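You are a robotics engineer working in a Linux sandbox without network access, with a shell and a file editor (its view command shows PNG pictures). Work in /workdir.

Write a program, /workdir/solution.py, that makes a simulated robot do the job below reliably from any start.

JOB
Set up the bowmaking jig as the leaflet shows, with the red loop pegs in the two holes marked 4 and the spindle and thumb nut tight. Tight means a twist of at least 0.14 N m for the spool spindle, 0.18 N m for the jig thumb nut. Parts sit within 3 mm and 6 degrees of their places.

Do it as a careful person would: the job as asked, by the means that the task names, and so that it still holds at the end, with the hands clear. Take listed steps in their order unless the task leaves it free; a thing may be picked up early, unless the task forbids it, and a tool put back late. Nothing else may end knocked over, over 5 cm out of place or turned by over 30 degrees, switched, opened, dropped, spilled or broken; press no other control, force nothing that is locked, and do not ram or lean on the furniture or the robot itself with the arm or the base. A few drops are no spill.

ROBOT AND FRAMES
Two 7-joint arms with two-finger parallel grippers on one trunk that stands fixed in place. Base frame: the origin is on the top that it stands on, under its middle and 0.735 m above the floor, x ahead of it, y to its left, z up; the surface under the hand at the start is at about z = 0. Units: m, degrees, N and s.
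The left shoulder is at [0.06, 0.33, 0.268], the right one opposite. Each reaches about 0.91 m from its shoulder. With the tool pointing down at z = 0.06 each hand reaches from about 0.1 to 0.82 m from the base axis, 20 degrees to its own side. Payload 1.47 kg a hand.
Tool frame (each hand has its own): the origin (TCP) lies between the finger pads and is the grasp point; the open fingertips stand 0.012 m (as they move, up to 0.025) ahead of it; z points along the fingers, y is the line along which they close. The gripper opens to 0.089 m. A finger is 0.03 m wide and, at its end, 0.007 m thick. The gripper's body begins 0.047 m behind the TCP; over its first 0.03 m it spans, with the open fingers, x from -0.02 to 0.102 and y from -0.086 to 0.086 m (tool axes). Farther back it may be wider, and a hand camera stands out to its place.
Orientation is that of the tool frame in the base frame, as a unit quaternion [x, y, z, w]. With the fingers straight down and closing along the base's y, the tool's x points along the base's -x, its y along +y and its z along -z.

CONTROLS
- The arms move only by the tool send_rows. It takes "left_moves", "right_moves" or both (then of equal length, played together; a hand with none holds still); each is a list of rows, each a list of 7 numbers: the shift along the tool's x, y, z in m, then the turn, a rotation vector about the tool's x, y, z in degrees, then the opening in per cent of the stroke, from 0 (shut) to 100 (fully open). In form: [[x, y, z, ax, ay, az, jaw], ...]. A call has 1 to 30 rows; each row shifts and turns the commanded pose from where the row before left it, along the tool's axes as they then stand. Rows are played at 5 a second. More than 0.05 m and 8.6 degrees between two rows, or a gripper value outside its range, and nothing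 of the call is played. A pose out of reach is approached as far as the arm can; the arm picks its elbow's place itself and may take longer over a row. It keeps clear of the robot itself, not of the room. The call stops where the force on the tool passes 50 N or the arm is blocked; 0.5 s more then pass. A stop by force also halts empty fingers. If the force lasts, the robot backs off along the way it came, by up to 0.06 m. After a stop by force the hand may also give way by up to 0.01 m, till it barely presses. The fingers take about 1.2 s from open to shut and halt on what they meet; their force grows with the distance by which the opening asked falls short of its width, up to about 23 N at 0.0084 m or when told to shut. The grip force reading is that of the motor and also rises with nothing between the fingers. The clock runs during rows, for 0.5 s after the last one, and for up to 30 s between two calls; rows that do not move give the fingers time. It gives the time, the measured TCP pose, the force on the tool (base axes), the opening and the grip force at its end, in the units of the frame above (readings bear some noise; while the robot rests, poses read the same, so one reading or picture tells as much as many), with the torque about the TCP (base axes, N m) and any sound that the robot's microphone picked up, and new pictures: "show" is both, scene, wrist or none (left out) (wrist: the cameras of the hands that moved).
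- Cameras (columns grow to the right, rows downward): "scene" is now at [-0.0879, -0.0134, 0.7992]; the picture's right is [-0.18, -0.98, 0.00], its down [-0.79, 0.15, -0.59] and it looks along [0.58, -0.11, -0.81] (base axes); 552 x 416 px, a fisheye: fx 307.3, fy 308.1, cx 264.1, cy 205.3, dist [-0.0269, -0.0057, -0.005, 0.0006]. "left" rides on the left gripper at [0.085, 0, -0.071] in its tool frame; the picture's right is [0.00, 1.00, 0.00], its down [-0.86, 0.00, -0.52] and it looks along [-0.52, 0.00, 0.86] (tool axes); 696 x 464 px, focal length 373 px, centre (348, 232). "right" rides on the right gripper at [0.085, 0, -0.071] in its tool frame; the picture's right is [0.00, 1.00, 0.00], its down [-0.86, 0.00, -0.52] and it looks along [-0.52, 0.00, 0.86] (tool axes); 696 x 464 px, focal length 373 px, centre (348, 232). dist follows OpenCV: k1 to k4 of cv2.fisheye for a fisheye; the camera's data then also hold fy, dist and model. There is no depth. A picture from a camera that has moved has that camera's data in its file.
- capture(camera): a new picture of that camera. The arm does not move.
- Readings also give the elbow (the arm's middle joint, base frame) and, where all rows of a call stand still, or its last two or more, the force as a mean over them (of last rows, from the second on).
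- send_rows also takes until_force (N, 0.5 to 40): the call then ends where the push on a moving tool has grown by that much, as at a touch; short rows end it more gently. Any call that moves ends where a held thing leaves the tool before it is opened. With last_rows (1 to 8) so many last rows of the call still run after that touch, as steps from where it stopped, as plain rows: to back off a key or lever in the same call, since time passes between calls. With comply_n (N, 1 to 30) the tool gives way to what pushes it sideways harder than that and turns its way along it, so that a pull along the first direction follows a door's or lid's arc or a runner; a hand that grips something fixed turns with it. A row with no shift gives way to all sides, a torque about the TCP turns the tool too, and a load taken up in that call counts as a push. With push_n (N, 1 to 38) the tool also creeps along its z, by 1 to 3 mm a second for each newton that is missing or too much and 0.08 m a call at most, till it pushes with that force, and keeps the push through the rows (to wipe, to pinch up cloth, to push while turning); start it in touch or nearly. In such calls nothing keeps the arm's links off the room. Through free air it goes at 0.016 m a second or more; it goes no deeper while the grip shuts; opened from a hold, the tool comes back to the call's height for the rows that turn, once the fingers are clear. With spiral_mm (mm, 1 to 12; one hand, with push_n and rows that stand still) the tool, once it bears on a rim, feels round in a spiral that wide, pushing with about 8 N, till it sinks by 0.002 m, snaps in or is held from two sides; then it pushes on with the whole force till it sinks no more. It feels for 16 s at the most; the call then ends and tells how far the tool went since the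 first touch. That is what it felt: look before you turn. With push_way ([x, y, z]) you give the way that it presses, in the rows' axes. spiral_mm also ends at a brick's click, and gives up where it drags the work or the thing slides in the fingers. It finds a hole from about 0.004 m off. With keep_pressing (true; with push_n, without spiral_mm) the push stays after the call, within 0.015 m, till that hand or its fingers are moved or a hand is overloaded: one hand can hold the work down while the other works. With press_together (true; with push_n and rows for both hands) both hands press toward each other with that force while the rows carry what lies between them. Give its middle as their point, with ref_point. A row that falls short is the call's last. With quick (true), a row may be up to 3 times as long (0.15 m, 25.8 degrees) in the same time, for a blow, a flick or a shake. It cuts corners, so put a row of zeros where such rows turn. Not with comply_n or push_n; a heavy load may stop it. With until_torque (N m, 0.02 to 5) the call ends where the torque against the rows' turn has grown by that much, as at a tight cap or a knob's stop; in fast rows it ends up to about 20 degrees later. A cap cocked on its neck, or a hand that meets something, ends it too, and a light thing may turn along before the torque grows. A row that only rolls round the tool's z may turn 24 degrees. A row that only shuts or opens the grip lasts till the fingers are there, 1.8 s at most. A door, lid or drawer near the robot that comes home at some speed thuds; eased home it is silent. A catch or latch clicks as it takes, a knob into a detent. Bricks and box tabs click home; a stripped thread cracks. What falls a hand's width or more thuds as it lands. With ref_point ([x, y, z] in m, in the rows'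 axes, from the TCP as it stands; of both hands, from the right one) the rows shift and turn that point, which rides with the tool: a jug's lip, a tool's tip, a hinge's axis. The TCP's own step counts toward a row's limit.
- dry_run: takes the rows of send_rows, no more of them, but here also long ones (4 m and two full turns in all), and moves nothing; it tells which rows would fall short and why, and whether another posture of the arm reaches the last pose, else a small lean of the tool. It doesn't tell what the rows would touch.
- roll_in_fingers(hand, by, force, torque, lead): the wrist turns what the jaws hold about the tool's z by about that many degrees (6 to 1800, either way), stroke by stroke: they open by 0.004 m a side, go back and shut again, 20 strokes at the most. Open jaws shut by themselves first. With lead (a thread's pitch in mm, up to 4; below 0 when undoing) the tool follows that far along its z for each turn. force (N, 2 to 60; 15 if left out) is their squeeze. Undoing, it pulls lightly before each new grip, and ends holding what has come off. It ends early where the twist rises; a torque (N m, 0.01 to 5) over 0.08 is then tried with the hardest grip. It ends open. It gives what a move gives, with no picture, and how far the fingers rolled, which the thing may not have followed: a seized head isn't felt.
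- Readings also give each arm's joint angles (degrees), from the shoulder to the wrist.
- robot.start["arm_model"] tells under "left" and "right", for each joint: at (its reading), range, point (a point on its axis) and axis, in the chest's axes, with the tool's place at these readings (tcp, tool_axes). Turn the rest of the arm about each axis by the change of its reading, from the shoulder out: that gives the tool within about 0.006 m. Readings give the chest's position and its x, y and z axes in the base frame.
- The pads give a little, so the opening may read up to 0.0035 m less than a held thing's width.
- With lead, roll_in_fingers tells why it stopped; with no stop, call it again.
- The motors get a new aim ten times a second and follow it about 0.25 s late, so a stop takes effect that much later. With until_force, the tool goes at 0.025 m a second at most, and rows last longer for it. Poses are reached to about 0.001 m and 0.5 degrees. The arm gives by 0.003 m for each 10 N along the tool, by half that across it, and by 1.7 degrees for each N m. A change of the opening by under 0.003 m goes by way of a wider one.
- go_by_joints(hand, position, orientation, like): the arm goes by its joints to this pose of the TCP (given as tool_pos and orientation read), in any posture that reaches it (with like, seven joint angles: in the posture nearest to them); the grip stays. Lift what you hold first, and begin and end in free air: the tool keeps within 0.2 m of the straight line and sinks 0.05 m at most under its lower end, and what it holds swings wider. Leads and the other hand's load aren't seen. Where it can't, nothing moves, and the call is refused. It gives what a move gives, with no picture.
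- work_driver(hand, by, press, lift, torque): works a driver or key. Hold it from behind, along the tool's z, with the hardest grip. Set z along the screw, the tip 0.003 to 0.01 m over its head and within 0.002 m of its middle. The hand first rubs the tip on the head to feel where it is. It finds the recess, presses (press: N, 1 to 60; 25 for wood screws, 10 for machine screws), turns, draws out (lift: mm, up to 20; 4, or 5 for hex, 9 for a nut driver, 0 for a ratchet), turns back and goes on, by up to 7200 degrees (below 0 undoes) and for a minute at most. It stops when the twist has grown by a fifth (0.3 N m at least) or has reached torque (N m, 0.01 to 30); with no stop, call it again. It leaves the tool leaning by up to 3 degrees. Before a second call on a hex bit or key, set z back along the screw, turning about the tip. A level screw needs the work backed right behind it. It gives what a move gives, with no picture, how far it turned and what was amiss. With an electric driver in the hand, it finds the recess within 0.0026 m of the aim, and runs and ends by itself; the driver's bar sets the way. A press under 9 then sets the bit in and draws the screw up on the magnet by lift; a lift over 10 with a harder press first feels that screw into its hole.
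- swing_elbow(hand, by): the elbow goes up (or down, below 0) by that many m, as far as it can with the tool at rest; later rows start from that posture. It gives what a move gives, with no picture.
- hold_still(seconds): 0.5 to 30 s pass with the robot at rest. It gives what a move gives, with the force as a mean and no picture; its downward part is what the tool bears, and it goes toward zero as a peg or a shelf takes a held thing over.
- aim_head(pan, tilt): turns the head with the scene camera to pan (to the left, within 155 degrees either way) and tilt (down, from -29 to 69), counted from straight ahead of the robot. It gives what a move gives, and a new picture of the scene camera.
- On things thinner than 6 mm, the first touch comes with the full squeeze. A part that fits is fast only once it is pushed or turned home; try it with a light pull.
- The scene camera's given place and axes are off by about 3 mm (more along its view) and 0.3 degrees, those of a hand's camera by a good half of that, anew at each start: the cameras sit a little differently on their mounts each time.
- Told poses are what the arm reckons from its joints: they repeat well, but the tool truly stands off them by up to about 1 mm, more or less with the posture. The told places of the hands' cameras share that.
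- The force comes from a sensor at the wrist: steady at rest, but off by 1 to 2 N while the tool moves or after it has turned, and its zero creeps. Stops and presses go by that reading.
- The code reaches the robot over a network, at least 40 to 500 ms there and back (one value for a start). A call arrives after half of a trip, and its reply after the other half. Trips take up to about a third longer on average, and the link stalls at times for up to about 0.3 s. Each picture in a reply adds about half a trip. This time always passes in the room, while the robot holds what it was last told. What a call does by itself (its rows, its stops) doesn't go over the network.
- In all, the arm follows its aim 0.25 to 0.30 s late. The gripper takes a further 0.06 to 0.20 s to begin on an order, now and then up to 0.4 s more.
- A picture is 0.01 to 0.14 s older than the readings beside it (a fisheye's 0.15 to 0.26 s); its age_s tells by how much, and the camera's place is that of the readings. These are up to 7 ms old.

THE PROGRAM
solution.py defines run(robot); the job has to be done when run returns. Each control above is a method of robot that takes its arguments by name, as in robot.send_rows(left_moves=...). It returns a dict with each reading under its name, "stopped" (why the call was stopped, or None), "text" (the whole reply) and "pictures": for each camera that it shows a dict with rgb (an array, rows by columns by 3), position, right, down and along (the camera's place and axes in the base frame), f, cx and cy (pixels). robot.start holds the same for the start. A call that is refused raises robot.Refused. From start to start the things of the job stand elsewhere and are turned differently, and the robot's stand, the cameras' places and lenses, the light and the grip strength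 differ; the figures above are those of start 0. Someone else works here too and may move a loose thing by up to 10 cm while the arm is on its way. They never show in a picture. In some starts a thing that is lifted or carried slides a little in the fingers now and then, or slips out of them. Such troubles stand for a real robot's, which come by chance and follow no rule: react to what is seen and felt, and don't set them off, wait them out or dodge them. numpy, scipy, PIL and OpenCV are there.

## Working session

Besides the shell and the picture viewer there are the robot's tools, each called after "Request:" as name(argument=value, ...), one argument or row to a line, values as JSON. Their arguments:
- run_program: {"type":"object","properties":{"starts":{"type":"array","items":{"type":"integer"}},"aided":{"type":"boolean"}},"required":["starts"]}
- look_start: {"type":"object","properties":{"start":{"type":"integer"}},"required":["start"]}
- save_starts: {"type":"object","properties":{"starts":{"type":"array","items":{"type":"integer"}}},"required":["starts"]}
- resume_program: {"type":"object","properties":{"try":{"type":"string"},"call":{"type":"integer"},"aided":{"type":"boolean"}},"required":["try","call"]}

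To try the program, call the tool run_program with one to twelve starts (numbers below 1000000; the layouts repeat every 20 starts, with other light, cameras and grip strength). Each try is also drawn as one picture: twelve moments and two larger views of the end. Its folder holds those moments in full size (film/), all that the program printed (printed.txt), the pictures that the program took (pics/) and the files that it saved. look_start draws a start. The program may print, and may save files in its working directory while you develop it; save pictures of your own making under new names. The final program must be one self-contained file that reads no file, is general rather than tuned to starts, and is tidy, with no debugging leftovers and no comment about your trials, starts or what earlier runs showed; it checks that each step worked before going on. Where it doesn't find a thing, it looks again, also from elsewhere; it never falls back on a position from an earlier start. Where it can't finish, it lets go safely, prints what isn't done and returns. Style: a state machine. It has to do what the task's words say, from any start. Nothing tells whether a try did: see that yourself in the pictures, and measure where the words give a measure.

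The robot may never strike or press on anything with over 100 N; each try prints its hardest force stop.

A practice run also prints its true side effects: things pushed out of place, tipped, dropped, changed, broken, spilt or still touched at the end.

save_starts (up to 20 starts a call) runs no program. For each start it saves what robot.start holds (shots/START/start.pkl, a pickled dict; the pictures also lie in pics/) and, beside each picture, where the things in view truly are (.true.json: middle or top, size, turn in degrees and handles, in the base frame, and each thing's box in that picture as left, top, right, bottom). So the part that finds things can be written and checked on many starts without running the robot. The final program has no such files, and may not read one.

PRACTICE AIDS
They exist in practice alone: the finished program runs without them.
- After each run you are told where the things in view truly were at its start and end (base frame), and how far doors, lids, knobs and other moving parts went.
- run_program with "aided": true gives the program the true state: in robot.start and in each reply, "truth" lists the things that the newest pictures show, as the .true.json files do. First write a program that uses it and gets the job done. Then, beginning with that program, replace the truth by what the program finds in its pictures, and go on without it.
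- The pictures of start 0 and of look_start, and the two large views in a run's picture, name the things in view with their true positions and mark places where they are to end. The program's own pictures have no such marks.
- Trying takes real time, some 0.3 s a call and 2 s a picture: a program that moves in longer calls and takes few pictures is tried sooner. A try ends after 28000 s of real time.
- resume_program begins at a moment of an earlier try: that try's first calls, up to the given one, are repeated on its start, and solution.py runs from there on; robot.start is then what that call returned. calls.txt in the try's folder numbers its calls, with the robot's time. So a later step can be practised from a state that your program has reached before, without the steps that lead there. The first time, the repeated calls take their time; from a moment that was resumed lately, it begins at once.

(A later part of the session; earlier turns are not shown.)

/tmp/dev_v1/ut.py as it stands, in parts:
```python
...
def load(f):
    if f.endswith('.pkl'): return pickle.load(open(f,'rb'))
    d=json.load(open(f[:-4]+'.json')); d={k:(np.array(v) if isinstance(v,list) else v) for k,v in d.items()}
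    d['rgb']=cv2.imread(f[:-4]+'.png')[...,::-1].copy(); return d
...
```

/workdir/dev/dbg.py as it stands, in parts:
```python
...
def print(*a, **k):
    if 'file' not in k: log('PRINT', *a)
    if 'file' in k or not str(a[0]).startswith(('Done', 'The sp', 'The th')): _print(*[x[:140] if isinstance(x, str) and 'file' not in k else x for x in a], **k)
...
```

```bash
cd /workdir; cat dev/dbg.py dev/lib.py; ls dev/t; cat dev/t/show.py dev/t/stat.py dev/t/plan.py; ls runs; ls runs/013_start4 | head -30
```

```text
# ---- development wrapper (not part of the final program)
import pickle, time, io, os
np.set_printoptions(suppress=True, linewidth=200)
_LOG = open('log.txt', 'w')
_KIND = {'tall dowel': DOWEL, 'loop peg': PEG, 'spool spindle': SPINDLE, 'wide ribbon spool': SPOOL, 'tension washer': WASHER, 'jig thumb nut': NUT}
_S = dict(n=0, truth=None, t=0, calls=0, job=None, hook=None)
def log(*a): print(f"[{_S['t']:.0f}s c{_S['calls']}]", *a, file=_LOG, flush=True)
_print = print
def print(*a, **k):
    if 'file' not in k: log('PRINT', *a)
    if 'file' in k or not str(a[0]).startswith(('Done', 'The sp', 'The th')): _print(*[x[:140] if isinstance(x, str) and 'file' not in k else x for x in a], **k)
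class _Robot:
    def __init__(s, r): s.r = r; s.start = r.start; s.Refused = r.Refused
    def __getattr__(s, n):
        def f(**k):
            rep = getattr(s.r, n)(**k); _S['calls'] += 1; _S['t'] = rep.get('time', _S['t'])
            if n == 'capture': _S['truth'] = rep.get('truth'); _S['data'] = rep['pictures'][k['camera']]
            if n == 'roll_in_fingers': log('  roll', k['torque'], [l for l in rep['text'].split('\n') if l.startswith(('fingers', 'stopped', 'strokes'))], rep[k['hand'] + '_tool_pos'], 'J7', rep[k['hand'] + '_joint angles'][6])
            if 'left_elbow' in rep and rep['left_elbow'][1] > 0.455 and _S['calls'] > 8: log('  ELBOW', rep['left_elbow'], rep['left_joint angles'])
            odd = [l[:90] for l in rep.get('text', '').split('\n') if any(w in l for w in ('sound', 'thud', 'click', 'crack', 'heard', 'slid', 'slip'))]
            if odd and n != 'roll_in_fingers' or any('crack' in l for l in odd): log('  NOTE', odd)
            return rep
        return f
def _true(part, near):
    ts = [t for t in _S['truth'] or [] if _KIND.get(t['name']) is part]
    if not ts: return ''
    t = min(ts, key=lambda t: np.linalg.norm(t['centre'] - near)); return f"e-t {((near - t['centre']) * 1000).round(1)} tilt {t['tilt']}"
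def _wrap(cls, name, after):
    f = getattr(cls, name)
    def g(self, *a, **k):
        t = time.process_time(); r = f(self, *a, **k); after(self, a, k, r, time.process_time() - t); return r
    setattr(cls, name, g)
def _look(arm, a, k, r, dt):
    _S['n'] += 1; j = _S['job']; r.n = _S['n']
    pickle.dump(dict(_S['data'], truth=_S['truth'], tool=arm.pose, width=arm.width, side=arm.side, mount=arm.mount, jig=arm.jig, held=arm.held, state=_S['state'],
                     step=j.bench and j.step and STEPS.index(j.step), board=j.bench and j.bench.board), open(f"p{_S['n']:03}.pkl", 'wb'))
    log(f"  look p{_S['n']:03}", arm.side, arm.pose[:3, 3].round(3), 'J', arm.read('joint angles').round(0).astype(int))
_wrap(Arm, 'look', _look)
_wrap(Arm, 'feel_to', lambda arm, a, k, r, dt: r and log('  touch', ((arm.pose[:3, 3] - a[0][:3, 3]) * 1000).round(1), 'z', arm.pose[2, 3].round(4), 'foot', arm.load and (_S['job'].foot() * 1000).round(1), 'F', arm.read('wrist_force')))
_wrap(Arm, 'set_opening', lambda arm, a, k, r, dt: a[0] == 0 and log('  shut', arm.width, arm.read('grip_force')))
_wrap(Bench, 'search', lambda b, a, k, r, dt: log('  search', a[0].name, _S.pop('found', ''), [f"{a[0].middle(p).round(3)} t{tilt(p):.0f} {_true(a[0], a[0].middle(p))}" for p in r], f'{dt:.1f}s'))
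_wrap(Planner, 'plan', lambda s, a, k, r, dt: log('  plan', r and (r.arm.side, f'yaw {tool_yaw(r.grasp):.0f} tilt {180 - tilt(r.grasp):.0f}', 'grip', (to_inner(r.grasp, to_outer(r.pose, UP * s.part.grip)) * 1000).round().tolist(), bool(r.to_seat), r.target[:3, 3].round(3).tolist(), f'yaw {tool_yaw(frame(UP, r.rotation)):.0f} tilt {180 - tilt(frame(UP, r.rotation)):.0f}'), f'{dt:.1f}s'))
_wrap(Job, 'watch_load', lambda j, a, k, r, dt: log('  held', (j.arm.held[:3, 3] * 1000).round(1), f'lean {lean_of(j.arm.held):.1f}', _true(j.arm.load, j.arm.load.middle(j.arm.pose @ j.arm.held))))
_wrap(Job, 'follow_jig', lambda j, a, k, r, dt: log('  jig', _S.pop('jf'), (j.arm.jig[:3, 3] * 1000).round(1), round(heading(j.arm.jig[:, 0]), 2)))
_wrap(Job, 'seated', lambda j, a, k, r, dt: log('  seated', a[0].part.name, r, 'q', round(float(_S['bf'][1]), 2), ((_S['bf'][0] - a[0].pose(j.arm.jig))[:3, 3] * 1000).round(1), _true(a[0].part, a[0].part.middle(a[0].pose(j.arm.jig)))))
_wrap(Job, 'calibrate', lambda j, a, k, r, dt: [log('  cal', m.side, (m.jig[:3, 3] * 1000).round(1), (m.mount[:3, 3] * 1000).round(1)) for m in j.arms])
_REG = {id(o): i for i, o in enumerate([*STEPS, *_KIND.values(), Arm, Bench, Plan, Job])}
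_OBJ = [*STEPS, *_KIND.values(), Arm, Bench, Plan, Job]
class _P(pickle.Pickler):
    def persistent_id(s, o):
        if isinstance(o, _Robot): return 'robot'
        if isinstance(o, Picture): return 'none'
        return _REG.get(id(o))
def _save(job, s):
    if s.name in ('CHOOSE', 'MEASURE', 'SCREW', 'TIGHTEN', 'CHECK', 'RECOVER', 'SET_DOWN', 'LOCATE'):
        for a in job.arms: a.reply = {k: v for k, v in a.reply.items() if k not in ('pictures', 'truth')}
        _P(open(f"st_{_S['calls']:04}_{s.name}.pk", 'wb')).dump(job)
def _load(f, robot):
    class U(pickle.Unpickler):
        def persistent_load(s, p): return robot if p == 'robot' else None if p == 'none' else _OBJ[p]
    return U(open(f, 'rb')).load()
for _s in State:
    if _s is not State.END:
        def _mk(f, s):
            def g(self):
                _S['state'] = s.name; log(s.name, self.bench and self.step and self.step.part.name or ''); _save(self, s)
                if _S['hook']: _S['hook'](self, s)
                return f(self)
            return g
        setattr(Job, _s.name.lower(), _mk(getattr(Job, _s.name.lower()), _s))
_fj, _fp, _bf = fit_jig, find_parts, best_fit
def fit_jig(*a, **k):
    r = _fj(*a, **k); _S['jf'] = round(r[1], 2)
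    if len(a[0]) > 1 or r[1] < 0.3: log(f'  jigfit {r[1]:.2f}')
    return r
def find_parts(*a, **k):
    r = _fp(*a, **k); _S['found'] = [round(float(q), 2) for p, q in r]; return r
def best_fit(*a, **k):
    r = _S['bf'] = _bf(*a, **k); return r
def _go(job, state):
    while state is not State.END:
        try: state = getattr(job, state.name.lower())()
        except (Trouble, job.robot.Refused) as trouble:
            print(f"{state.name}: {trouble}"); state = job.setback(State.RECOVER)
def run(robot):
    _S['job'] = Job(_Robot(robot)); _S['job'].run()
import sys,pickle,glob,os,time
sys.path.insert(0,'/workdir/dev')
exec(''.join(open('/workdir/dev/'+f).read() for f in ('s1_geom.py','s2_things.py','s3_vision.py','s4_arm.py','s5_task.py')),globals())
np.set_printoptions(suppress=True,linewidth=200)
RUNS=sorted(glob.glob('/workdir/runs/01[01]_start*'))
def raw(f): return pickle.load(open(f,'rb'))
def pic(f,mount=None):
    d=raw(f); p=Picture(d,np.eye(4) if mount is None else mount,d['width']); p.d=d; p.name=f; return p
def truejig(r):
    t=[t for f in glob.glob(r+'/survey*.pkl') for t in raw(f)['truth'] if t['name']=='bowmaking jig'][0]
    return np.array([t['centre'][0],t['centre'][1]+0.04,0.036])
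def mounts(): return pickle.load(open('/workdir/dev/mounts.pk','rb'))
def draw(p,sets=(),c=None,s=None,out=400,mask=True,label=''):
    """crop of size s around pixel c with outline point sets drawn"""
    h,w=p.rgb.shape[:2]
    if c is None: c=(w/2,h/2); k=out/w; size=(out,int(h*k))
    else: k=out/s; size=(out,out)
    M=np.array([[k,0,size[0]/2-c[0]*k],[0,k,size[1]/2-c[1]*k]])
    im=255*(np.clip(p.rgb,0,255)/255)**0.75
    if mask: im=im+(1-p.clear)[...,None]*np.array([0,0,60.])
    im=np.clip(cv2.warpAffine(im.astype(np.float32),M,size,flags=cv2.INTER_CUBIC),0,255).astype(np.uint8)
    for pts,col in zip(sets,[(0,255,255),(255,0,255),(255,255,0),(0,255,0),(255,0,0),(255,255,255)]*9):
        for u in p.project(pts)@M[:,:2].T+M[:,2]:
            if np.abs(u).max()<1e4: cv2.circle(im,(int(u[0]*8),int(u[1]*8)),6,col,-1,cv2.LINE_AA,3)
    cv2.putText(im,label,(2,12),0,0.42,(255,255,255),1)
    return im
def sheet(ims,cols,f='/tmp/m.png'):
    h=max(i.shape[0] for i in ims); ims=[np.pad(i,((0,h-i.shape[0]),(0,0),(0,0))) for i in ims]
    ims=ims+[ims[0]*0]*(-len(ims)%cols)
    cv2.imwrite(f,np.vstack([np.hstack(ims[i:i+cols]) for i in range(0,len(ims),cols)])[...,::-1])
KIND={'tall dowel':DOWEL,'loop peg':PEG,'spool spindle':SPINDLE,'wide ribbon spool':SPOOL,'tension washer':WASHER,'jig thumb nut':NUT}
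def allpics(pat='*'):
    M=mounts()
    for r in RUNS:
        for f in sorted(glob.glob(r+f'/{pat}.pkl')):
            if 'scene' in f or 'tmp' in f: continue
            p=pic(f,M[r,raw(f)['side']]); p.jig=M[r]; p.short=f.split('start')[-1][:-4]; yield p
moved.py
plan.py
show.py
stat.py
t1.py
t2.py
t3.py
t4.py
t5.py
tilted.py
sys=__import__('sys'); sys.path.insert(0,'/workdir/dev')
from lib import *
# show.py run size out n n n ... : crop round the held part / TCP with outlines
run,size,out=sys.argv[1],int(sys.argv[2]),int(sys.argv[3]); ims=[]
for a in sys.argv[4:]:
    n,*k=a.split(':'); f=f'/workdir/runs/{run}/p{int(n):03}.pkl'; d=raw(f); p=pic(f,d['mount']); sets=[]; c=None
    if d['jig'] is not None: sets.append(to_outer(d['jig'],np.vstack([circle([x,y,0],r,0.003)[0] for x,y,r in JIG_HOLES])))
    if k:
        part=globals()[k[0]]; 
        if d['held'] is not None: pose=d['tool']@d['held']; sets.append(part_outline(part,pose,p.eye,0)[0]); c=p.project(pose[:3,3])
        else:
            ts=[t for t in d['truth'] if KIND.get(t['name']) is part]; cs=[p.project(np.array(t['centre'])) for t in ts]; c=min(cs,key=lambda c:np.linalg.norm(c-p.centre))
    ims.append(draw(p,sets,c if size else None,size,out,label=a))
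sheet(ims,min(len(ims),1600//out))
import re,sys,glob,numpy as np
rows={}
for r in sorted(glob.glob(f'/workdir/runs/{sys.argv[1]}_start*'),key=lambda r:int(r.split('start')[1])):
    out=[]; state=part=None; pokes=[]; side=''
    for l in open(r+'/log.txt'):
        t=l.split('] ',1)[1].rstrip() if '] ' in l else ''
        m=re.match(r'([A-Z_]{4,}) ?(.*)',t)
        if m and m[1]!='PRINT':
            if pokes and m[1] not in('MEASURE','INSERT'):
                out.append(f"{part[:3]}{side[0].upper()}{len(pokes)}({pokes[-1][0]:+.1f},{pokes[-1][1]:+.1f})"); rows.setdefault(part,[]).append([len(pokes),*pokes[-1][:2]]); pokes=[]
            state,part=m[1],m[2]
        if 'look' in t: side=t.split()[2]
        m=re.search(r'foot \[(.*?)\]',t)
        if m and state=='INSERT': pokes.append(list(map(float,m[1].split())))
    print(r.split('start')[1],' '.join(out))
for k,v in rows.items(): v=np.array(v); print(k,len(v),'tries',v[:,0].mean().round(1),v[:,0].max(),'mean',v[:,1:].mean(0).round(2),'sd',v[:,1:].std(0).round(2))
sys=__import__('sys'); sys.path.insert(0,'/workdir/dev')
from lib import *
import json
class R: pass
for s in map(int,sys.argv[1:]):
    r=R(); r.start=raw(f'/workdir/shots/{s}/start.pkl')
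    T={(t['name'],tuple(t['centre'])):t for f in glob.glob(f'/workdir/shots/{s}/pics/*.true.json') for t in json.load(open(f))['things']}.values()
    j=[t for t in T if t['name']=='bowmaking jig'][0]['centre']; jig=frame([j[0],j[1]+.04,JIG_TOP])
    arms=[Arm(r,'right'),Arm(r,'left')]; b=Bench(jig)
    for a in arms: a.jig=jig
    for t in T:
        if t['name'] in KIND:
            P=KIND[t['name']]; b.note(P,b.loose[P]+[P.placed(np.array(t["centre"]),turn([0,-t["tilt"],0]))])
    out=[]
    for st in STEPS:
        if not b.loose[st.part]: out.append('?'); b.done.append(st); continue
        pose=min(b.loose[st.part],key=lambda p:distance(p,st.pose(jig))); t0=time.time()
        p=Planner(b,st,pose,[]).plan(arms)
        if p is None: out.append(f'{st.part.name} NONE {pose[:3,3].round(2)} {time.time()-t0:.0f}s')
        else:
            g=(to_inner(p.grasp,to_outer(p.pose,UP*st.part.grip))*1000).round().astype(int)
            v=next(viewpoints(p.arm,b,st.part.middle(pose),0.3),None)
            out.append(f"{st.part.name[:4]} {p.arm.side[0]} {tool_yaw(p.grasp):.0f}/{180-tilt(p.grasp):.0f} g{g[0]},{g[2]}>"+('' if p.to_seat else f'TABLE{p.target[:2,3].round(2)}t{tilt(p.target):.0f} ')+f"{tool_yaw(frame(UP,p.rotation)):.0f}/{180-tilt(frame(UP,p.rotation)):.0f}"+(f' {time.time()-t0:.0f}s' if time.time()-t0>4 else '')+(' NOVIEW' if v is None else ''))
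        b.forget(st.part,pose); b.done.append(st)
    print(s,' | '.join(out),flush=True)
002_start6
003_start0
004_start0
005_start0
006_start0
007_start0
008_start0
009_start10
009_start11
009_start13
009_start16
009_start25
009_start4
009_start42
009_start6
010_start10
011_start11
011_start16
011_start25
011_start4
011_start42
011_start6
011_start68
012_start0
012_start1
013_start11
013_start16
013_start19
013_start2
013_start21
013_start27
013_start3
013_start33
013_start4
013_start5
013_start6
013_start8
calls.txt
film
film.png
log.txt
p001.pkl
p002.pkl
p003.pkl
p004.pkl
p005.pkl
p006.pkl
p007.pkl
p008.pkl
p009.pkl
p010.pkl
p011.pkl
p012.pkl
p013.pkl
p014.pkl
p015.pkl
p016.pkl
p017.pkl
p018.pkl
p019.pkl
p020.pkl
p021.pkl
p022.pkl
p023.pkl
p024.pkl
p025.pkl
p026.pkl
```

```bash
cd /workdir/runs; for s in 4 6 11 21; do echo "=== $s"; n=$(grep -n "PRINT [A-Z_]*: " 013_start$s/log.txt | head -1 | cut -d: -f1); sed -n "$((n-14)),$((n+3))p" 013_start$s/log.txt | cut -c1-330; done
```

```text
=== 4
[477s c243]   look p035 left [0.382 0.071 0.095] J [ 38   2   1 139   0  40  39]
[477s c243]   held [ 0.9  0.1 56. ] lean -0.9 e-t [ 1.2 -0.2 -0.1] tilt 0
[477s c243]   jig 0.72 [381.6 -19.9  36.1] -0.01
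[477s c243] INSERT loop peg
[489s c249]   touch [-0.1 -0.1  3.2] z 0.0763 foot [ -0.1  -0.5 -15.8] F [-0.1  0.4  0.5]
[490s c250] CHECK loop peg
[503s c258]   look p036 left [0.325 0.025 0.179] J [ 55  -7   1 133 -17  58 -69]
[503s c258]   jig 0.73 [381.3 -20.1  36.1] -0.14
[503s c258]   seated loop peg True q 0.71 [ 0.1 -0.1 -0.4] e-t [0.5 0.5 0. ] tilt 0
[503s c258] PRINT Done: second loop peg in a hole marked 4.
[503s c258] CHOOSE spindle
[503s c258]   plan ('left', 'yaw -75 tilt 0', 'grip', [0.0, 0.0, 12.0], True, [0.381, -0.205, 0.036], 'yaw -0 tilt 0') 1.9s
[503s c258] LOCATE spindle
[515s c264]   look p037 left [ 0.249 -0.2    0.232] J [ 71  18  -1  94   0  69 115]
[515s c265] PRINT LOCATE: left hand would fall short: row 5, 6, 7, 8, 9 (row 5: the arm would meet the other arm; short by 0.013 m and 12.0 degrees; no clear posture reaches the last pose from here)
[515s c265] RECOVER spindle
[517s c266] SURVEY spindle
[521s c269]   look p038 left [0.46 0.27 0.32] J [ 16 -18   1 122 -15  73  80]
=== 6
[569s c400]   look p043 left [0.38  0.121 0.094] J [ 34  -3  -1 145   0  38  32]
[569s c400]   held [ 0.8 -0.4 54.6] lean -0.4 e-t [-0.5  0.2  0.2] tilt 0
[569s c400]   jig 0.66 [380.3  29.9  36. ] -0.12
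[569s c400] INSERT loop peg
[579s c406]   touch [-0.2  0.1  3.1] z 0.0747 foot [ -0.1   0.1 -15.9] F [ 0.1 -0.1  0.3]
[580s c407] CHECK loop peg
[588s c415]   look p044 left [0.438 0.188 0.179] J [ 15  -4  -1 129  14  63  51]
[588s c415]   jig 0.59 [380.5  29.4  36. ] -0.16
[588s c415]   seated loop peg True q 0.59 [-0.2  0.2  0. ] e-t [ 0.8 -1.  -0. ] tilt 0
[588s c415] PRINT Done: second loop peg in a hole marked 4.
[588s c415] CHOOSE spindle
[588s c415]   plan ('left', 'yaw -3 tilt 56', 'grip', [-11.0, 0.0, 15.0], False, [0.239, -0.028, 0.009], 'yaw -90 tilt 45') 0.4s
[588s c415] LOCATE spindle
[595s c421]   look p045 left [ 0.136 -0.13   0.196] J [ 63   1  18 121   0  58 126]
[595s c421] PRINT LOCATE: no way across is clear
[595s c421] RECOVER spindle
[597s c422] SURVEY spindle
[600s c425]   look p046 left [0.46 0.27 0.32] J [ 15 -18   1 122 -15  73  80]
=== 11
[1061s c530]   seated washer True q 0.61 [0.6 0.5 0.2] e-t [ 0.1 -0.2 -0.6] tilt 0
[1061s c530] PRINT Done: washer on the spool.
[1061s c530] CHOOSE thumb nut
[1061s c530]   plan ('left', 'yaw 1 tilt 9', 'grip', [-11.0, 0.0, 24.0], False, [0.261, -0.042, 0.015], 'yaw -90 tilt 0') 0.4s
[1065s c531] LOCATE thumb nut
[1071s c536]   look p061 left [ 0.206 -0.084  0.196] J [ 66  -4   4 127   0  57  26]
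[1077s c540]   look p062 left [ 0.181 -0.011  0.136] J [ 62 -13   8 147   3  46 113]
[1077s c540]   search thumb nut [0.65] ['[ 0.155 -0.036  0.012] t39 e-t [-0.8  0.3 -0.5] tilt 39'] 0.8s
[1077s c540]   plan ('left', 'yaw -2 tilt 9', 'grip', [-11.0, 0.0, 22.0], False, [0.261, -0.042, 0.015], 'yaw -90 tilt 0') 0.4s
[1077s c540] PICK thumb nut
[1084s c545]   look p063 left [ 0.162 -0.037  0.374] J [ 69 -20   9 114  -6  84  76]
[1084s c545]   search thumb nut [0.64] ['[ 0.155 -0.036  0.013] t39 e-t [-0.7  0.5 -0.3] tilt 39'] 1.3s
[1115s c555]   shut 0.0249 28.0
[1117s c556] SET_DOWN thumb nut
[1117s c556] PRINT SET_DOWN: no way across is clear
[1117s c556] RECOVER thumb nut
[1117s c556] SET_DOWN thumb nut
[1117s c556] PRINT SET_DOWN: no way across is clear
=== 21
[785s c594]   touch [ 0.8  0.1 19. ] z 0.093 foot [-2.   0.5 -0. ] F [-0.2 -0.1  0.6]
[786s c595] MEASURE loop peg
[790s c600]   look p050 right [ 0.38  -0.131  0.118] J [ 27  -7   5 145   1  43  31]
[790s c600]   held [-0.3 -0.6 57.3] lean -0.8 e-t [-1.2  1.3 -0.5] tilt 0
[790s c600]   jig 0.59 [380.3 -19.3  36.1] -0.35
[795s c603]   touch [-0.2  0.5  7.6] z 0.093 foot [-0.6 -9.6 -0.4] F [0.3 0.1 0.5]
[797s c606]   look p051 right [ 0.381 -0.131  0.096] J [ 27  -4   5 146   2  39  31]
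[797s c606]   held [-0.4 -0.6 56.9] lean -0.4 e-t [-1.4  0.6 -0. ] tilt 0
[797s c606]   jig 0.58 [380.3 -19.3  36.1] -0.38
[797s c606] INSERT loop peg
[804s c612]   touch [ 0.2  0.4 19.1] z 0.0931 foot [3.3 0.1 0.1] F [0.1 0.2 0.6]
[812s c619]   touch [ 0.7 -0.3 18.9] z 0.0929 foot [ 3.2 -1.7 -0.1] F [ 0.4 -0.1  0.7]
[820s c626]   touch [-0.1  0.6 18.9] z 0.0929 foot [-2.8  0.7 -0.1] F [-0.2 -0.1  0.4]
[828s c633]   touch [ 0.9  0.7 18.5] z 0.0925 foot [-1.4 -0.3 -0.5] F [ 0.2 -0.4  1.2]
[829s c634] PRINT INSERT: the part does not go in
[829s c634] RECOVER loop peg
[829s c634] SET_DOWN loop peg
[836s c640]   look p052 right [ 0.46  -0.339  0.086] J [ 10   1 -11 142   0  37  -1]
```

```bash
cd /workdir; python3 - <<'E'
import json,glob
for s in range(20):
    T={(t['name'],tuple(t['centre'])):t for f in glob.glob(f'/workdir/shots/{s}/pics/*.true.json') for t in json.load(open(f))['things']}.values()
    o=[]
    for n in ('bowmaking jig','spool spindle','wide ribbon spool','tension washer','jig thumb nut'):
        for t in T:
            if t['name']==n: o.append(f"{n.split()[-1]}({t['centre'][0]:.2f},{t['centre'][1]:+.2f})"+(f"t{t['tilt']:.0f}" if t.get('tilt',0)>3 else ''))
    print(s,' '.join(o))
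E
```

```text
0 jig(0.43,-0.01) spindle(0.52,-0.33) spool(0.29,-0.16) washer(0.51,-0.23) nut(0.43,-0.34)
1 jig(0.38,-0.06) spindle(0.50,-0.05) spool(0.32,-0.44) washer(0.17,-0.29) nut(0.27,-0.28)
2 jig(0.43,-0.11) spindle(0.26,-0.22) spool(0.30,-0.38) washer(0.54,-0.11) nut(0.27,-0.02)
3 jig(0.43,+0.04) spindle(0.54,-0.02) spool(0.40,-0.22) washer(0.28,-0.28) nut(0.35,-0.05)
4 jig(0.38,-0.06) spindle(0.20,-0.25) spool(0.39,-0.45) washer(0.15,-0.19)t24 nut(0.20,-0.33)
5 jig(0.38,+0.04) spindle(0.36,-0.30) spool(0.15,-0.13)t14 washer(0.38,-0.22) nut(0.27,+0.03)
6 jig(0.38,-0.01) spindle(0.09,-0.18)t101 spool(0.35,-0.28) washer(0.27,+0.23) nut(0.24,-0.22)
7 jig(0.43,-0.01) spindle(0.44,-0.32) spool(0.53,-0.17) washer(0.29,-0.26) nut(0.24,-0.12)
8 jig(0.43,+0.04) spindle(0.55,+0.05) spool(0.52,-0.34) washer(0.20,+0.02)t25 nut(0.27,-0.15)
9 jig(0.43,-0.01) spindle(0.53,-0.10) spool(0.42,-0.26) washer(0.54,+0.03) nut(0.47,-0.38)
10 jig(0.38,+0.04) spindle(0.50,+0.00) spool(0.48,-0.08) washer(0.31,-0.33) nut(0.22,+0.14)
11 jig(0.38,+0.04) spindle(0.36,-0.30) spool(0.29,-0.25) washer(0.31,-0.34) nut(0.16,-0.04)t42
12 jig(0.43,+0.09) spindle(0.37,-0.19) spool(0.36,-0.29) washer(0.27,-0.02) nut(0.32,+0.08)
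13 jig(0.38,-0.01) spindle(0.36,-0.39) spool(0.18,-0.07) washer(0.24,-0.20) nut(0.18,+0.01)
14 jig(0.43,-0.06) spindle(0.52,-0.04) spool(0.26,-0.24) washer(0.22,-0.15) nut(0.33,-0.28)
15 jig(0.43,-0.06) spindle(0.22,-0.22) spool(0.40,-0.30) washer(0.22,+0.02) nut(0.53,-0.19)
16 jig(0.38,+0.09) spindle(0.50,-0.10) spool(0.18,-0.14) washer(0.26,+0.36) nut(0.19,+0.19)
17 jig(0.38,-0.01) spindle(0.39,-0.28) spool(0.21,-0.25) washer(0.49,-0.14) nut(0.34,-0.23)
18 jig(0.43,+0.04) spindle(0.44,-0.21) spool(0.24,-0.22) washer(0.53,-0.18) nut(0.50,-0.31)
19 jig(0.38,-0.06) spindle(0.30,-0.41) spool(0.22,-0.05) washer(0.25,-0.28) nut(0.25,-0.39)
```

```bash
cd /workdir/runs; grep -n "PRINT [A-Z_]*: " 013_start21/log.txt | cut -c1-260 | head -5; n=$(grep -n "CHOOSE washer" 013_start21/log.txt | head -1 | cut -d: -f1); sed -n "$n,$((n+8))p" 013_start21/log.txt | cut -c1-400; ls 013_start21/film; python3 - <<'E'
import pickle,numpy as np
np.set_printoptions(suppress=True,linewidth=200)
s=pickle.load(open('/workdir/shots/0/start.pkl','rb'))
m=s['arm_model']['right']
for k,v in m.items(): print(k,np.array(v).round(3).tolist())
E
```

```text
249:[829s c634] PRINT INSERT: the part does not go in
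415:[1488s c1003] PRINT LOCATE: it found no way there; nothing moved
430:[1525s c1024] PRINT LOCATE: it found no way there; nothing moved
445:[1557s c1045] PRINT LOCATE: it found no way there; nothing moved
460:[1591s c1066] PRINT LOCATE: it found no way there; nothing moved
[1484s c1002] CHOOSE washer
[1484s c1002]   plan ('left', 'yaw 15 tilt 0', 'grip', [-11.0, -0.0, 22.0], False, [0.22, -0.058, 0.009], 'yaw -60 tilt 0') 0.4s
[1488s c1003] LOCATE washer
[1488s c1003] PRINT LOCATE: it found no way there; nothing moved
[1488s c1003] RECOVER washer
[1490s c1004] SURVEY washer
[1493s c1007]   look p083 left [0.46 0.27 0.32] J [ 16 -18   1 122 -15  73  80]
[1496s c1010]   look p084 left [0.28 0.27 0.32] J [ 33 -52  -1 143 -16  89  92]
[1500s c1013]   look p085 left [0.36  0.081 0.321] J [ 46 -14   3 117 -14  83 110]
00_0s.png
01_53s.png
02_114s.png
03_176s.png
04_271s.png
05_414s.png
06_568s.png
07_778s.png
08_957s.png
09_1181s.png
10_1440s.png
11_1767s.png
at [82.07, -25.84, -48.96, 120.06, -19.65, 78.3, -139.75]
range [[-175.0, 175.0], [-116.0, 118.0], [-175.0, 175.0], [-3.0, 181.0], [-175.0, 175.0], [-95.0, 178.0], [-175.0, 175.0]]
point [[0.06, -0.33, 0.0], [0.06, -0.33, 0.0], [0.042, -0.456, 0.264], [0.086, -0.431, 0.279], [0.37, -0.225, 0.281], [0.37, -0.225, 0.281], [0.428, -0.176, 0.184]]
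axis [[0.0, 0.0, 1.0], [-0.99, 0.138, 0.0], [-0.06, -0.432, 0.9], [-0.557, 0.763, 0.329], [0.747, 0.633, -0.203], [-0.646, 0.763, -0.0], [0.0, -0.0, -1.0]]Traceback (most recent call last):
  File "<stdin>", line 5, in <module>
numpy._core._exceptions._UFuncOutputCastingError: Cannot cast ufunc 'multiply' output from dtype('float64') to dtype('bool') with casting rule 'same_kind'
```

View /workdir/runs/013_start6/film.png

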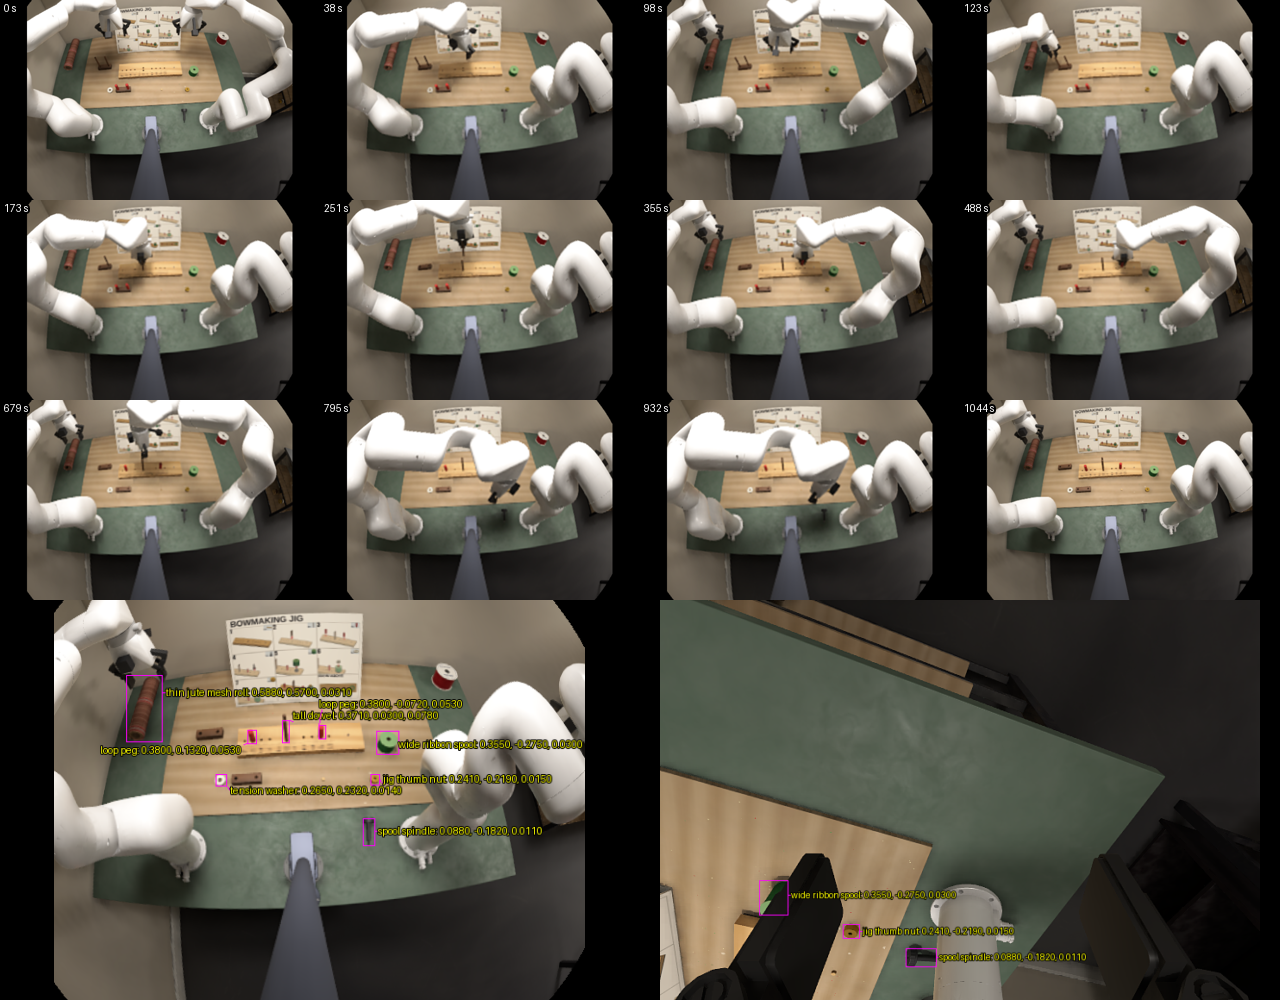

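```bash
cd /workdir; sed -n '/CHOOSE loop peg/,/part does not go in/p' runs/013_start21/log.txt | cut -c1-150 | grep -v "jig " | sed -n 1,64p
```

```text
[535s c386] CHOOSE loop peg
[535s c386]   plan ('right', 'yaw 60 tilt 0', 'grip', [0.0, 0.0, 12.0], True, [0.38, -0.12, 0.02], 'yaw -0 tilt 0') 1.8s
[539s c387] LOCATE loop peg
[545s c392]   look p037 right [ 0.343 -0.012  0.208] J [ 39  -7   2 128  18  60  77]
[550s c396]   look p038 right [0.308 0.118 0.159] J [47 24 14 96 -2 76 17]
[550s c396]   search loop peg [0.55, 0.54] ['[0.26  0.13  0.046] t0 e-t [-1.5  0.5 -0.9] tilt 0', '[0.26  0.07  0.046] t0 e-t [-1.2  0.1 -0.6] tilt 0'
[550s c396]   plan ('right', 'yaw 60 tilt 0', 'grip', [0.0, 0.0, 12.0], True, [0.38, -0.12, 0.02], 'yaw -0 tilt 0') 1.2s
[550s c396] PICK loop peg
[556s c401]   look p039 right [0.26  0.07  0.118] J [ 46   5  18 131  -2  44   4]
[556s c401]   search loop peg [0.57, 0.53] ['[0.26  0.13  0.046] t0 e-t [-1.4  0.5 -0.7] tilt 0', '[0.26  0.07  0.047] t0 e-t [-1.2  0.  -0.4] tilt 0'
[573s c409]   shut 0.016 25.0
[575s c410] MEASURE loop peg
[584s c416]   look p040 right [ 0.379 -0.13   0.117] J [ 30  -8   3 146   0  42  32]
[584s c416]   held [-0.2 -0.1 55. ] lean 0.3 e-t [-0.4 -0.   0.2] tilt 0
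[590s c419]   touch [0.4 0.2 8.5] z 0.0916 foot [ 0.3 -9.5  0.5] F [0.3 0.2 0.2]
[592s c422]   look p041 right [ 0.38  -0.131  0.094] J [ 29  -5   3 147   1  37  32]
[592s c422]   held [-0.1 -0.2 55.5] lean -0.0 e-t [-0.3  0.6 -0. ] tilt 0
[592s c422] INSERT loop peg
[599s c428]   touch [ 0.2 -0.4 17.7] z 0.0903 foot [-0.3 -0.2 -1.3] F [ 0.7 -0.7  0.4]
[604s c432]   touch [ 0.4 -0.  18.1] z 0.0907 foot [ 1.4 -0.2 -0.9] F [-0.3 -0.7  0.1]
[612s c439]   touch [-0.   0.6 19.1] z 0.0917 foot [0.  1.2 0.1] F [ 0.2 -0.4  0.4]
[620s c446]   touch [ 0.3 -0.  17.7] z 0.0903 foot [ 1.  -0.  -1.3] F [-0.4 -0.7  0. ]
[621s c447] MEASURE loop peg
[624s c452]   look p042 right [ 0.38  -0.131  0.116] J [ 29  -7   3 145   1  42  31]
[624s c452]   held [-0.6 -0.3 55.1] lean 0.5 e-t [-0.4  0.6  0.8] tilt 1
[629s c455]   touch [ 0.4 -0.2  8.5] z 0.0917 foot [  0.4 -10.3   0.5] F [-0.3  0.3  0.6]
[632s c458]   look p043 right [ 0.38  -0.132  0.095] J [ 29  -5   3 147   0  37  33]
[632s c458]   held [-0.9 -0.4 55.6] lean 0.3 e-t [-1.5  0.7 -0. ] tilt 0
[632s c458] INSERT loop peg
[639s c464]   touch [ 0.7  0.3 17.9] z 0.0906 foot [-0.7  0.3 -1.1] F [-0.3 -0.2  0.3]
[648s c471]   touch [ 0.7 -0.2 13.7] z 0.0864 foot [-0.4 -0.6 -5.3] F [ 1.5  0.6 -0.7]
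[650s c472]   touch [ 0.7 -0.2  9.6] z 0.0823 foot [-0.6 -0.6 -9.4] F [ 3.3  1.1 -1. ]
[652s c473]   touch [ 0.7 -0.3  6.7] z 0.0794 foot [ -0.7  -0.8 -12.3] F [ 4.2  1.1 -2.7]
[660s c480]   touch [ 0.2 -0.  17.7] z 0.0904 foot [-1.4  0.2 -1.3] F [0.1 0.2 0.5]
[668s c487]   touch [-0.6  0.2 17.8] z 0.0905 foot [-0.3 -0.4 -1.2] F [-0.4  0.6  0.5]
[669s c488] MEASURE loop peg
[672s c493]   look p044 right [ 0.38  -0.131  0.116] J [ 28  -7   4 146   0  42  32]
[672s c493]   held [-0.4 -0.5 55.5] lean -0.3 e-t [-0.5  0.4  0.1] tilt 1
[678s c496]   touch [0.2 0.3 8.1] z 0.0917 foot [ 0.1 -9.7  0.1] F [0.5 0.4 0.8]
[680s c499]   look p045 right [ 0.38  -0.131  0.095] J [ 28  -4   4 146   1  38  32]
[680s c499]   held [-0.3 -0.5 55.6] lean -0.5 e-t [-0.6  0.3  0.2] tilt 0
[680s c499] INSERT loop peg
[687s c505]   touch [-0.6 -0.3 17.6] z 0.0903 foot [ 0.2  0.4 -1.4] F [0.5 0.  0.3]
[695s c512]   touch [ 0.2  0.  17.8] z 0.0905 foot [ 0.4 -0.7 -1.2] F [-0.6  0.2 -0.1]
[703s c519]   touch [-0.3 -0.1 18.4] z 0.0911 foot [ 1.1  1.  -0.6] F [-0.3  0.   0.3]
[711s c526]   touch [ 1.   0.2 17.7] z 0.0904 foot [-0.9 -0.4 -1.3] F [0.7 0.3 0.2]
[712s c527] MEASURE loop peg
[715s c532]   look p046 right [ 0.38  -0.132  0.117] J [ 28  -8   4 146   1  42  31]
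[715s c532]   held [-0.2 -0.6 55.9] lean -0.9 e-t [-0.8  0.6 -0.2] tilt 1
[720s c535]   touch [0.  0.3 7.5] z 0.0915 foot [-0.1 -9.8 -0.5] F [0.2 0.5 0.2]
[723s c538]   look p047 right [ 0.381 -0.132  0.095] J [ 27  -4   4 146   1  39  31]
[723s c538]   held [-0.4 -0.6 55.4] lean -0.3 e-t [-1.2  1.1  0.3] tilt 0
[723s c538] INSERT loop peg
[730s c544]   touch [-0.  -0.  19.5] z 0.092 foot [-2.  -0.3  0.5] F [-0.1  0.   1.1]
[734s c548]   touch [ 0.2  0.4 19.2] z 0.0917 foot [2.2 0.4 0.2] F [0.  0.1 0.2]
[740s c553]   touch [ 0.4 -0.3 18.3] z 0.0908 foot [-0.8  0.8 -0.7] F [ 0.  -0.1  0.2]
[746s c558]   touch [-0.   0.5 19. ] z 0.0915 foot [ 1.6 -0.7 -0. ] F [-0.1 -0.3 -0.4]
[747s c559] MEASURE loop peg
[750s c564]   look p048 right [ 0.379 -0.131  0.116] J [ 27  -7   5 145   1  42  32]
[750s c564]   held [-0.2 -0.7 57.3] lean -1.0 e-t [-1.   0.8 -0.3] tilt 1
[755s c567]   touch [ 0.7 -0.7  7.6] z 0.093 foot [  0.6 -10.8  -0.4] F [-0.2  0.   0.5]
[758s c570]   look p049 right [ 0.381 -0.132  0.096] J [ 27  -4   4 146   1  39  31]
[758s c570]   held [-0.1 -0.6 56.9] lean -0.6 e-t [-0.5  1.3  0.1] tilt 0
[758s c570] INSERT loop peg
```

```bash
cd /workdir; grep -h "look" runs/013_start21/log.txt | sed -n 12,52p | awk '{print $4}' | tr '\n' ' '; python3 dev/t/show.py 013_start21 200 520 40:PEG 41:PEG 51:PEG 17:DOWEL 18:DOWEL 20:DOWEL; echo ok
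```

```text
p012 p013 p014 p015 p016 p017 p018 p019 p020 p021 p022 p023 p024 p025 p026 p027 p028 p029 p030 p031 p032 p033 p034 p035 p036 p037 p038 p039 p040 p041 p042 p043 p044 p045 p046 p047 p048 p049 p050 p051 p052 ok
```

View /tmp/m.png

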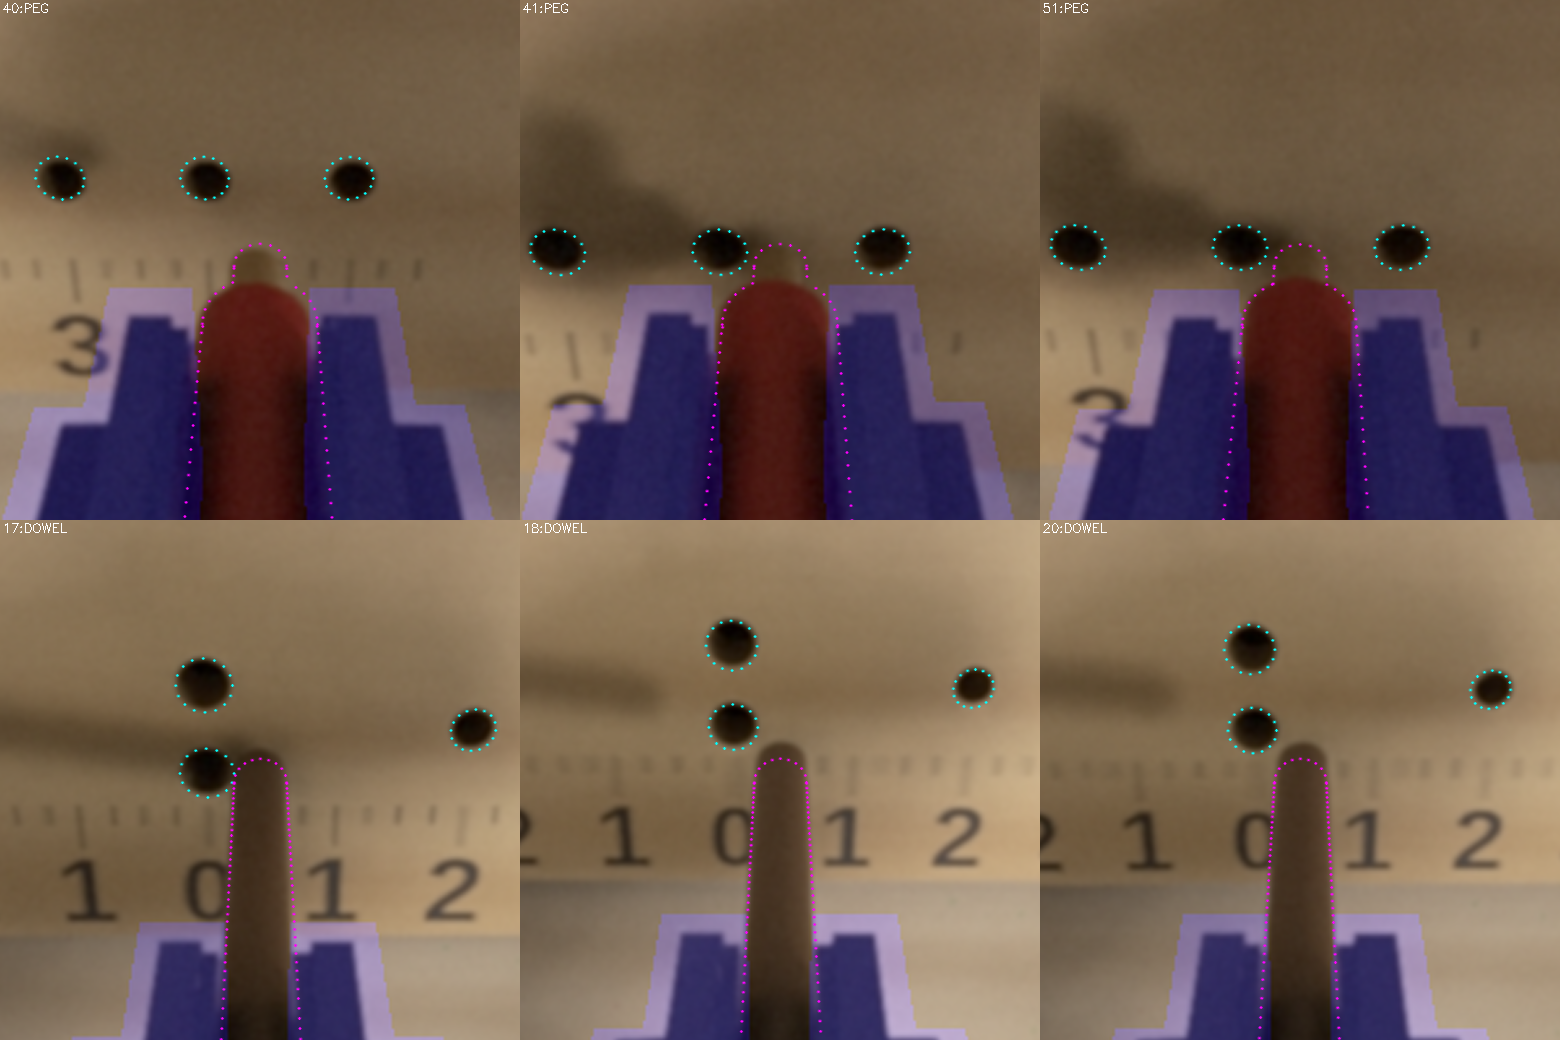

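```bash
cd /workdir/runs/013_start21; ls st_* | head -30 | tr '\n' ' '; grep -n "CHOOSE" log.txt | head -3; sed -n 36,50p calls.txt | cut -c1-150; grep -n " 57[3-6]\.[0-9]" calls.txt | cut -c1-150; cat /workdir/dev/e6.py | head -20
```

```text
st_0042_CHOOSE.pk st_0044_LOCATE.pk st_0066_MEASURE.pk st_0106_MEASURE.pk st_0143_MEASURE.pk st_0182_MEASURE.pk st_0218_MEASURE.pk st_0256_MEASURE.pk st_0288_CHECK.pk st_0296_CHOOSE.pk st_0296_LOCATE.pk st_0319_MEASURE.pk st_0359_MEASURE.pk st_0378_CHECK.pk st_0386_CHOOSE.pk st_0387_LOCATE.pk st_0410_MEASURE.pk st_0447_MEASURE.pk st_0488_MEASURE.pk st_0527_MEASURE.pk st_0559_MEASURE.pk st_0595_MEASURE.pk st_0634_RECOVER.pk st_0634_SET_DOWN.pk st_0644_CHOOSE.pk st_0644_LOCATE.pk st_0669_MEASURE.pk st_0709_MEASURE.pk st_0745_MEASURE.pk st_0770_CHECK.pk 26:[70s c42] CHOOSE dowel
119:[404s c296] CHOOSE dowel
158:[535s c386] CHOOSE loop peg
36 58.5 s capture
37 63.4 s send_rows
38 64.5 s hold_still
39 64.5 s capture
40 69.2 s send_rows
41 70.3 s hold_still
42 70.4 s capture
43 101.5 s send_rows
44 104.7 s go_by_joints
45 106.7 s go_by_joints
46 106.8 s dry_run
47 107.8 s send_rows
48 109.1 s hold_still
49 109.2 s capture
50 109.5 s dry_run
409:409 573.0 s send_rows
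410:410 575.4 s send_rows
411:411 575.6 s dry_run
412:412 576.8 s send_rows
import time
def run(robot):
    b=Bot(robot)
    h='right'
    S=(0.4305,-0.155)
    p,R=b.pose(h)
    b.move(h,[*S,0.14],R,jaw=50)
    b.move(h,[*S,0.1275],R)
    b.move(h,[*S,0.1275],R)
    for tq in (0.24,0.3,0.4,0.6):
        b.last=robot.roll_in_fingers(hand=h,by=90,lead=1.0,torque=tq,force=23); b.show(h,f'roll {tq}'); b.truth('nut','spindle','making')
    b.jaw[h]=50; b.grip(h,50)
    p,R=b.pose(h)
    b.move(h,[*S,0.25],R)
    for tgt in ([0.173,-0.292,0.035],[0.088,-0.182,0.03],[0.255,0.361,0.035]):
        t=time.time()
        rows=b.rows(h,[tgt[0],tgt[1],0.25],R,n=1)+b.rows(h,tgt,R,n=1,frm=(np.array([tgt[0],tgt[1],0.25]),R))
        r=robot.dry_run(right_moves=rows); print(time.time()-t,{k:v for k,v in r.items() if not k.startswith(('left_','right_','chest','truth','text'))},'\nTEXT',r['text'][:900])
    r=robot.dry_run(right_moves=[[0,0,-0.05,0,0,0,50]]); print(r)
    h='left'
```

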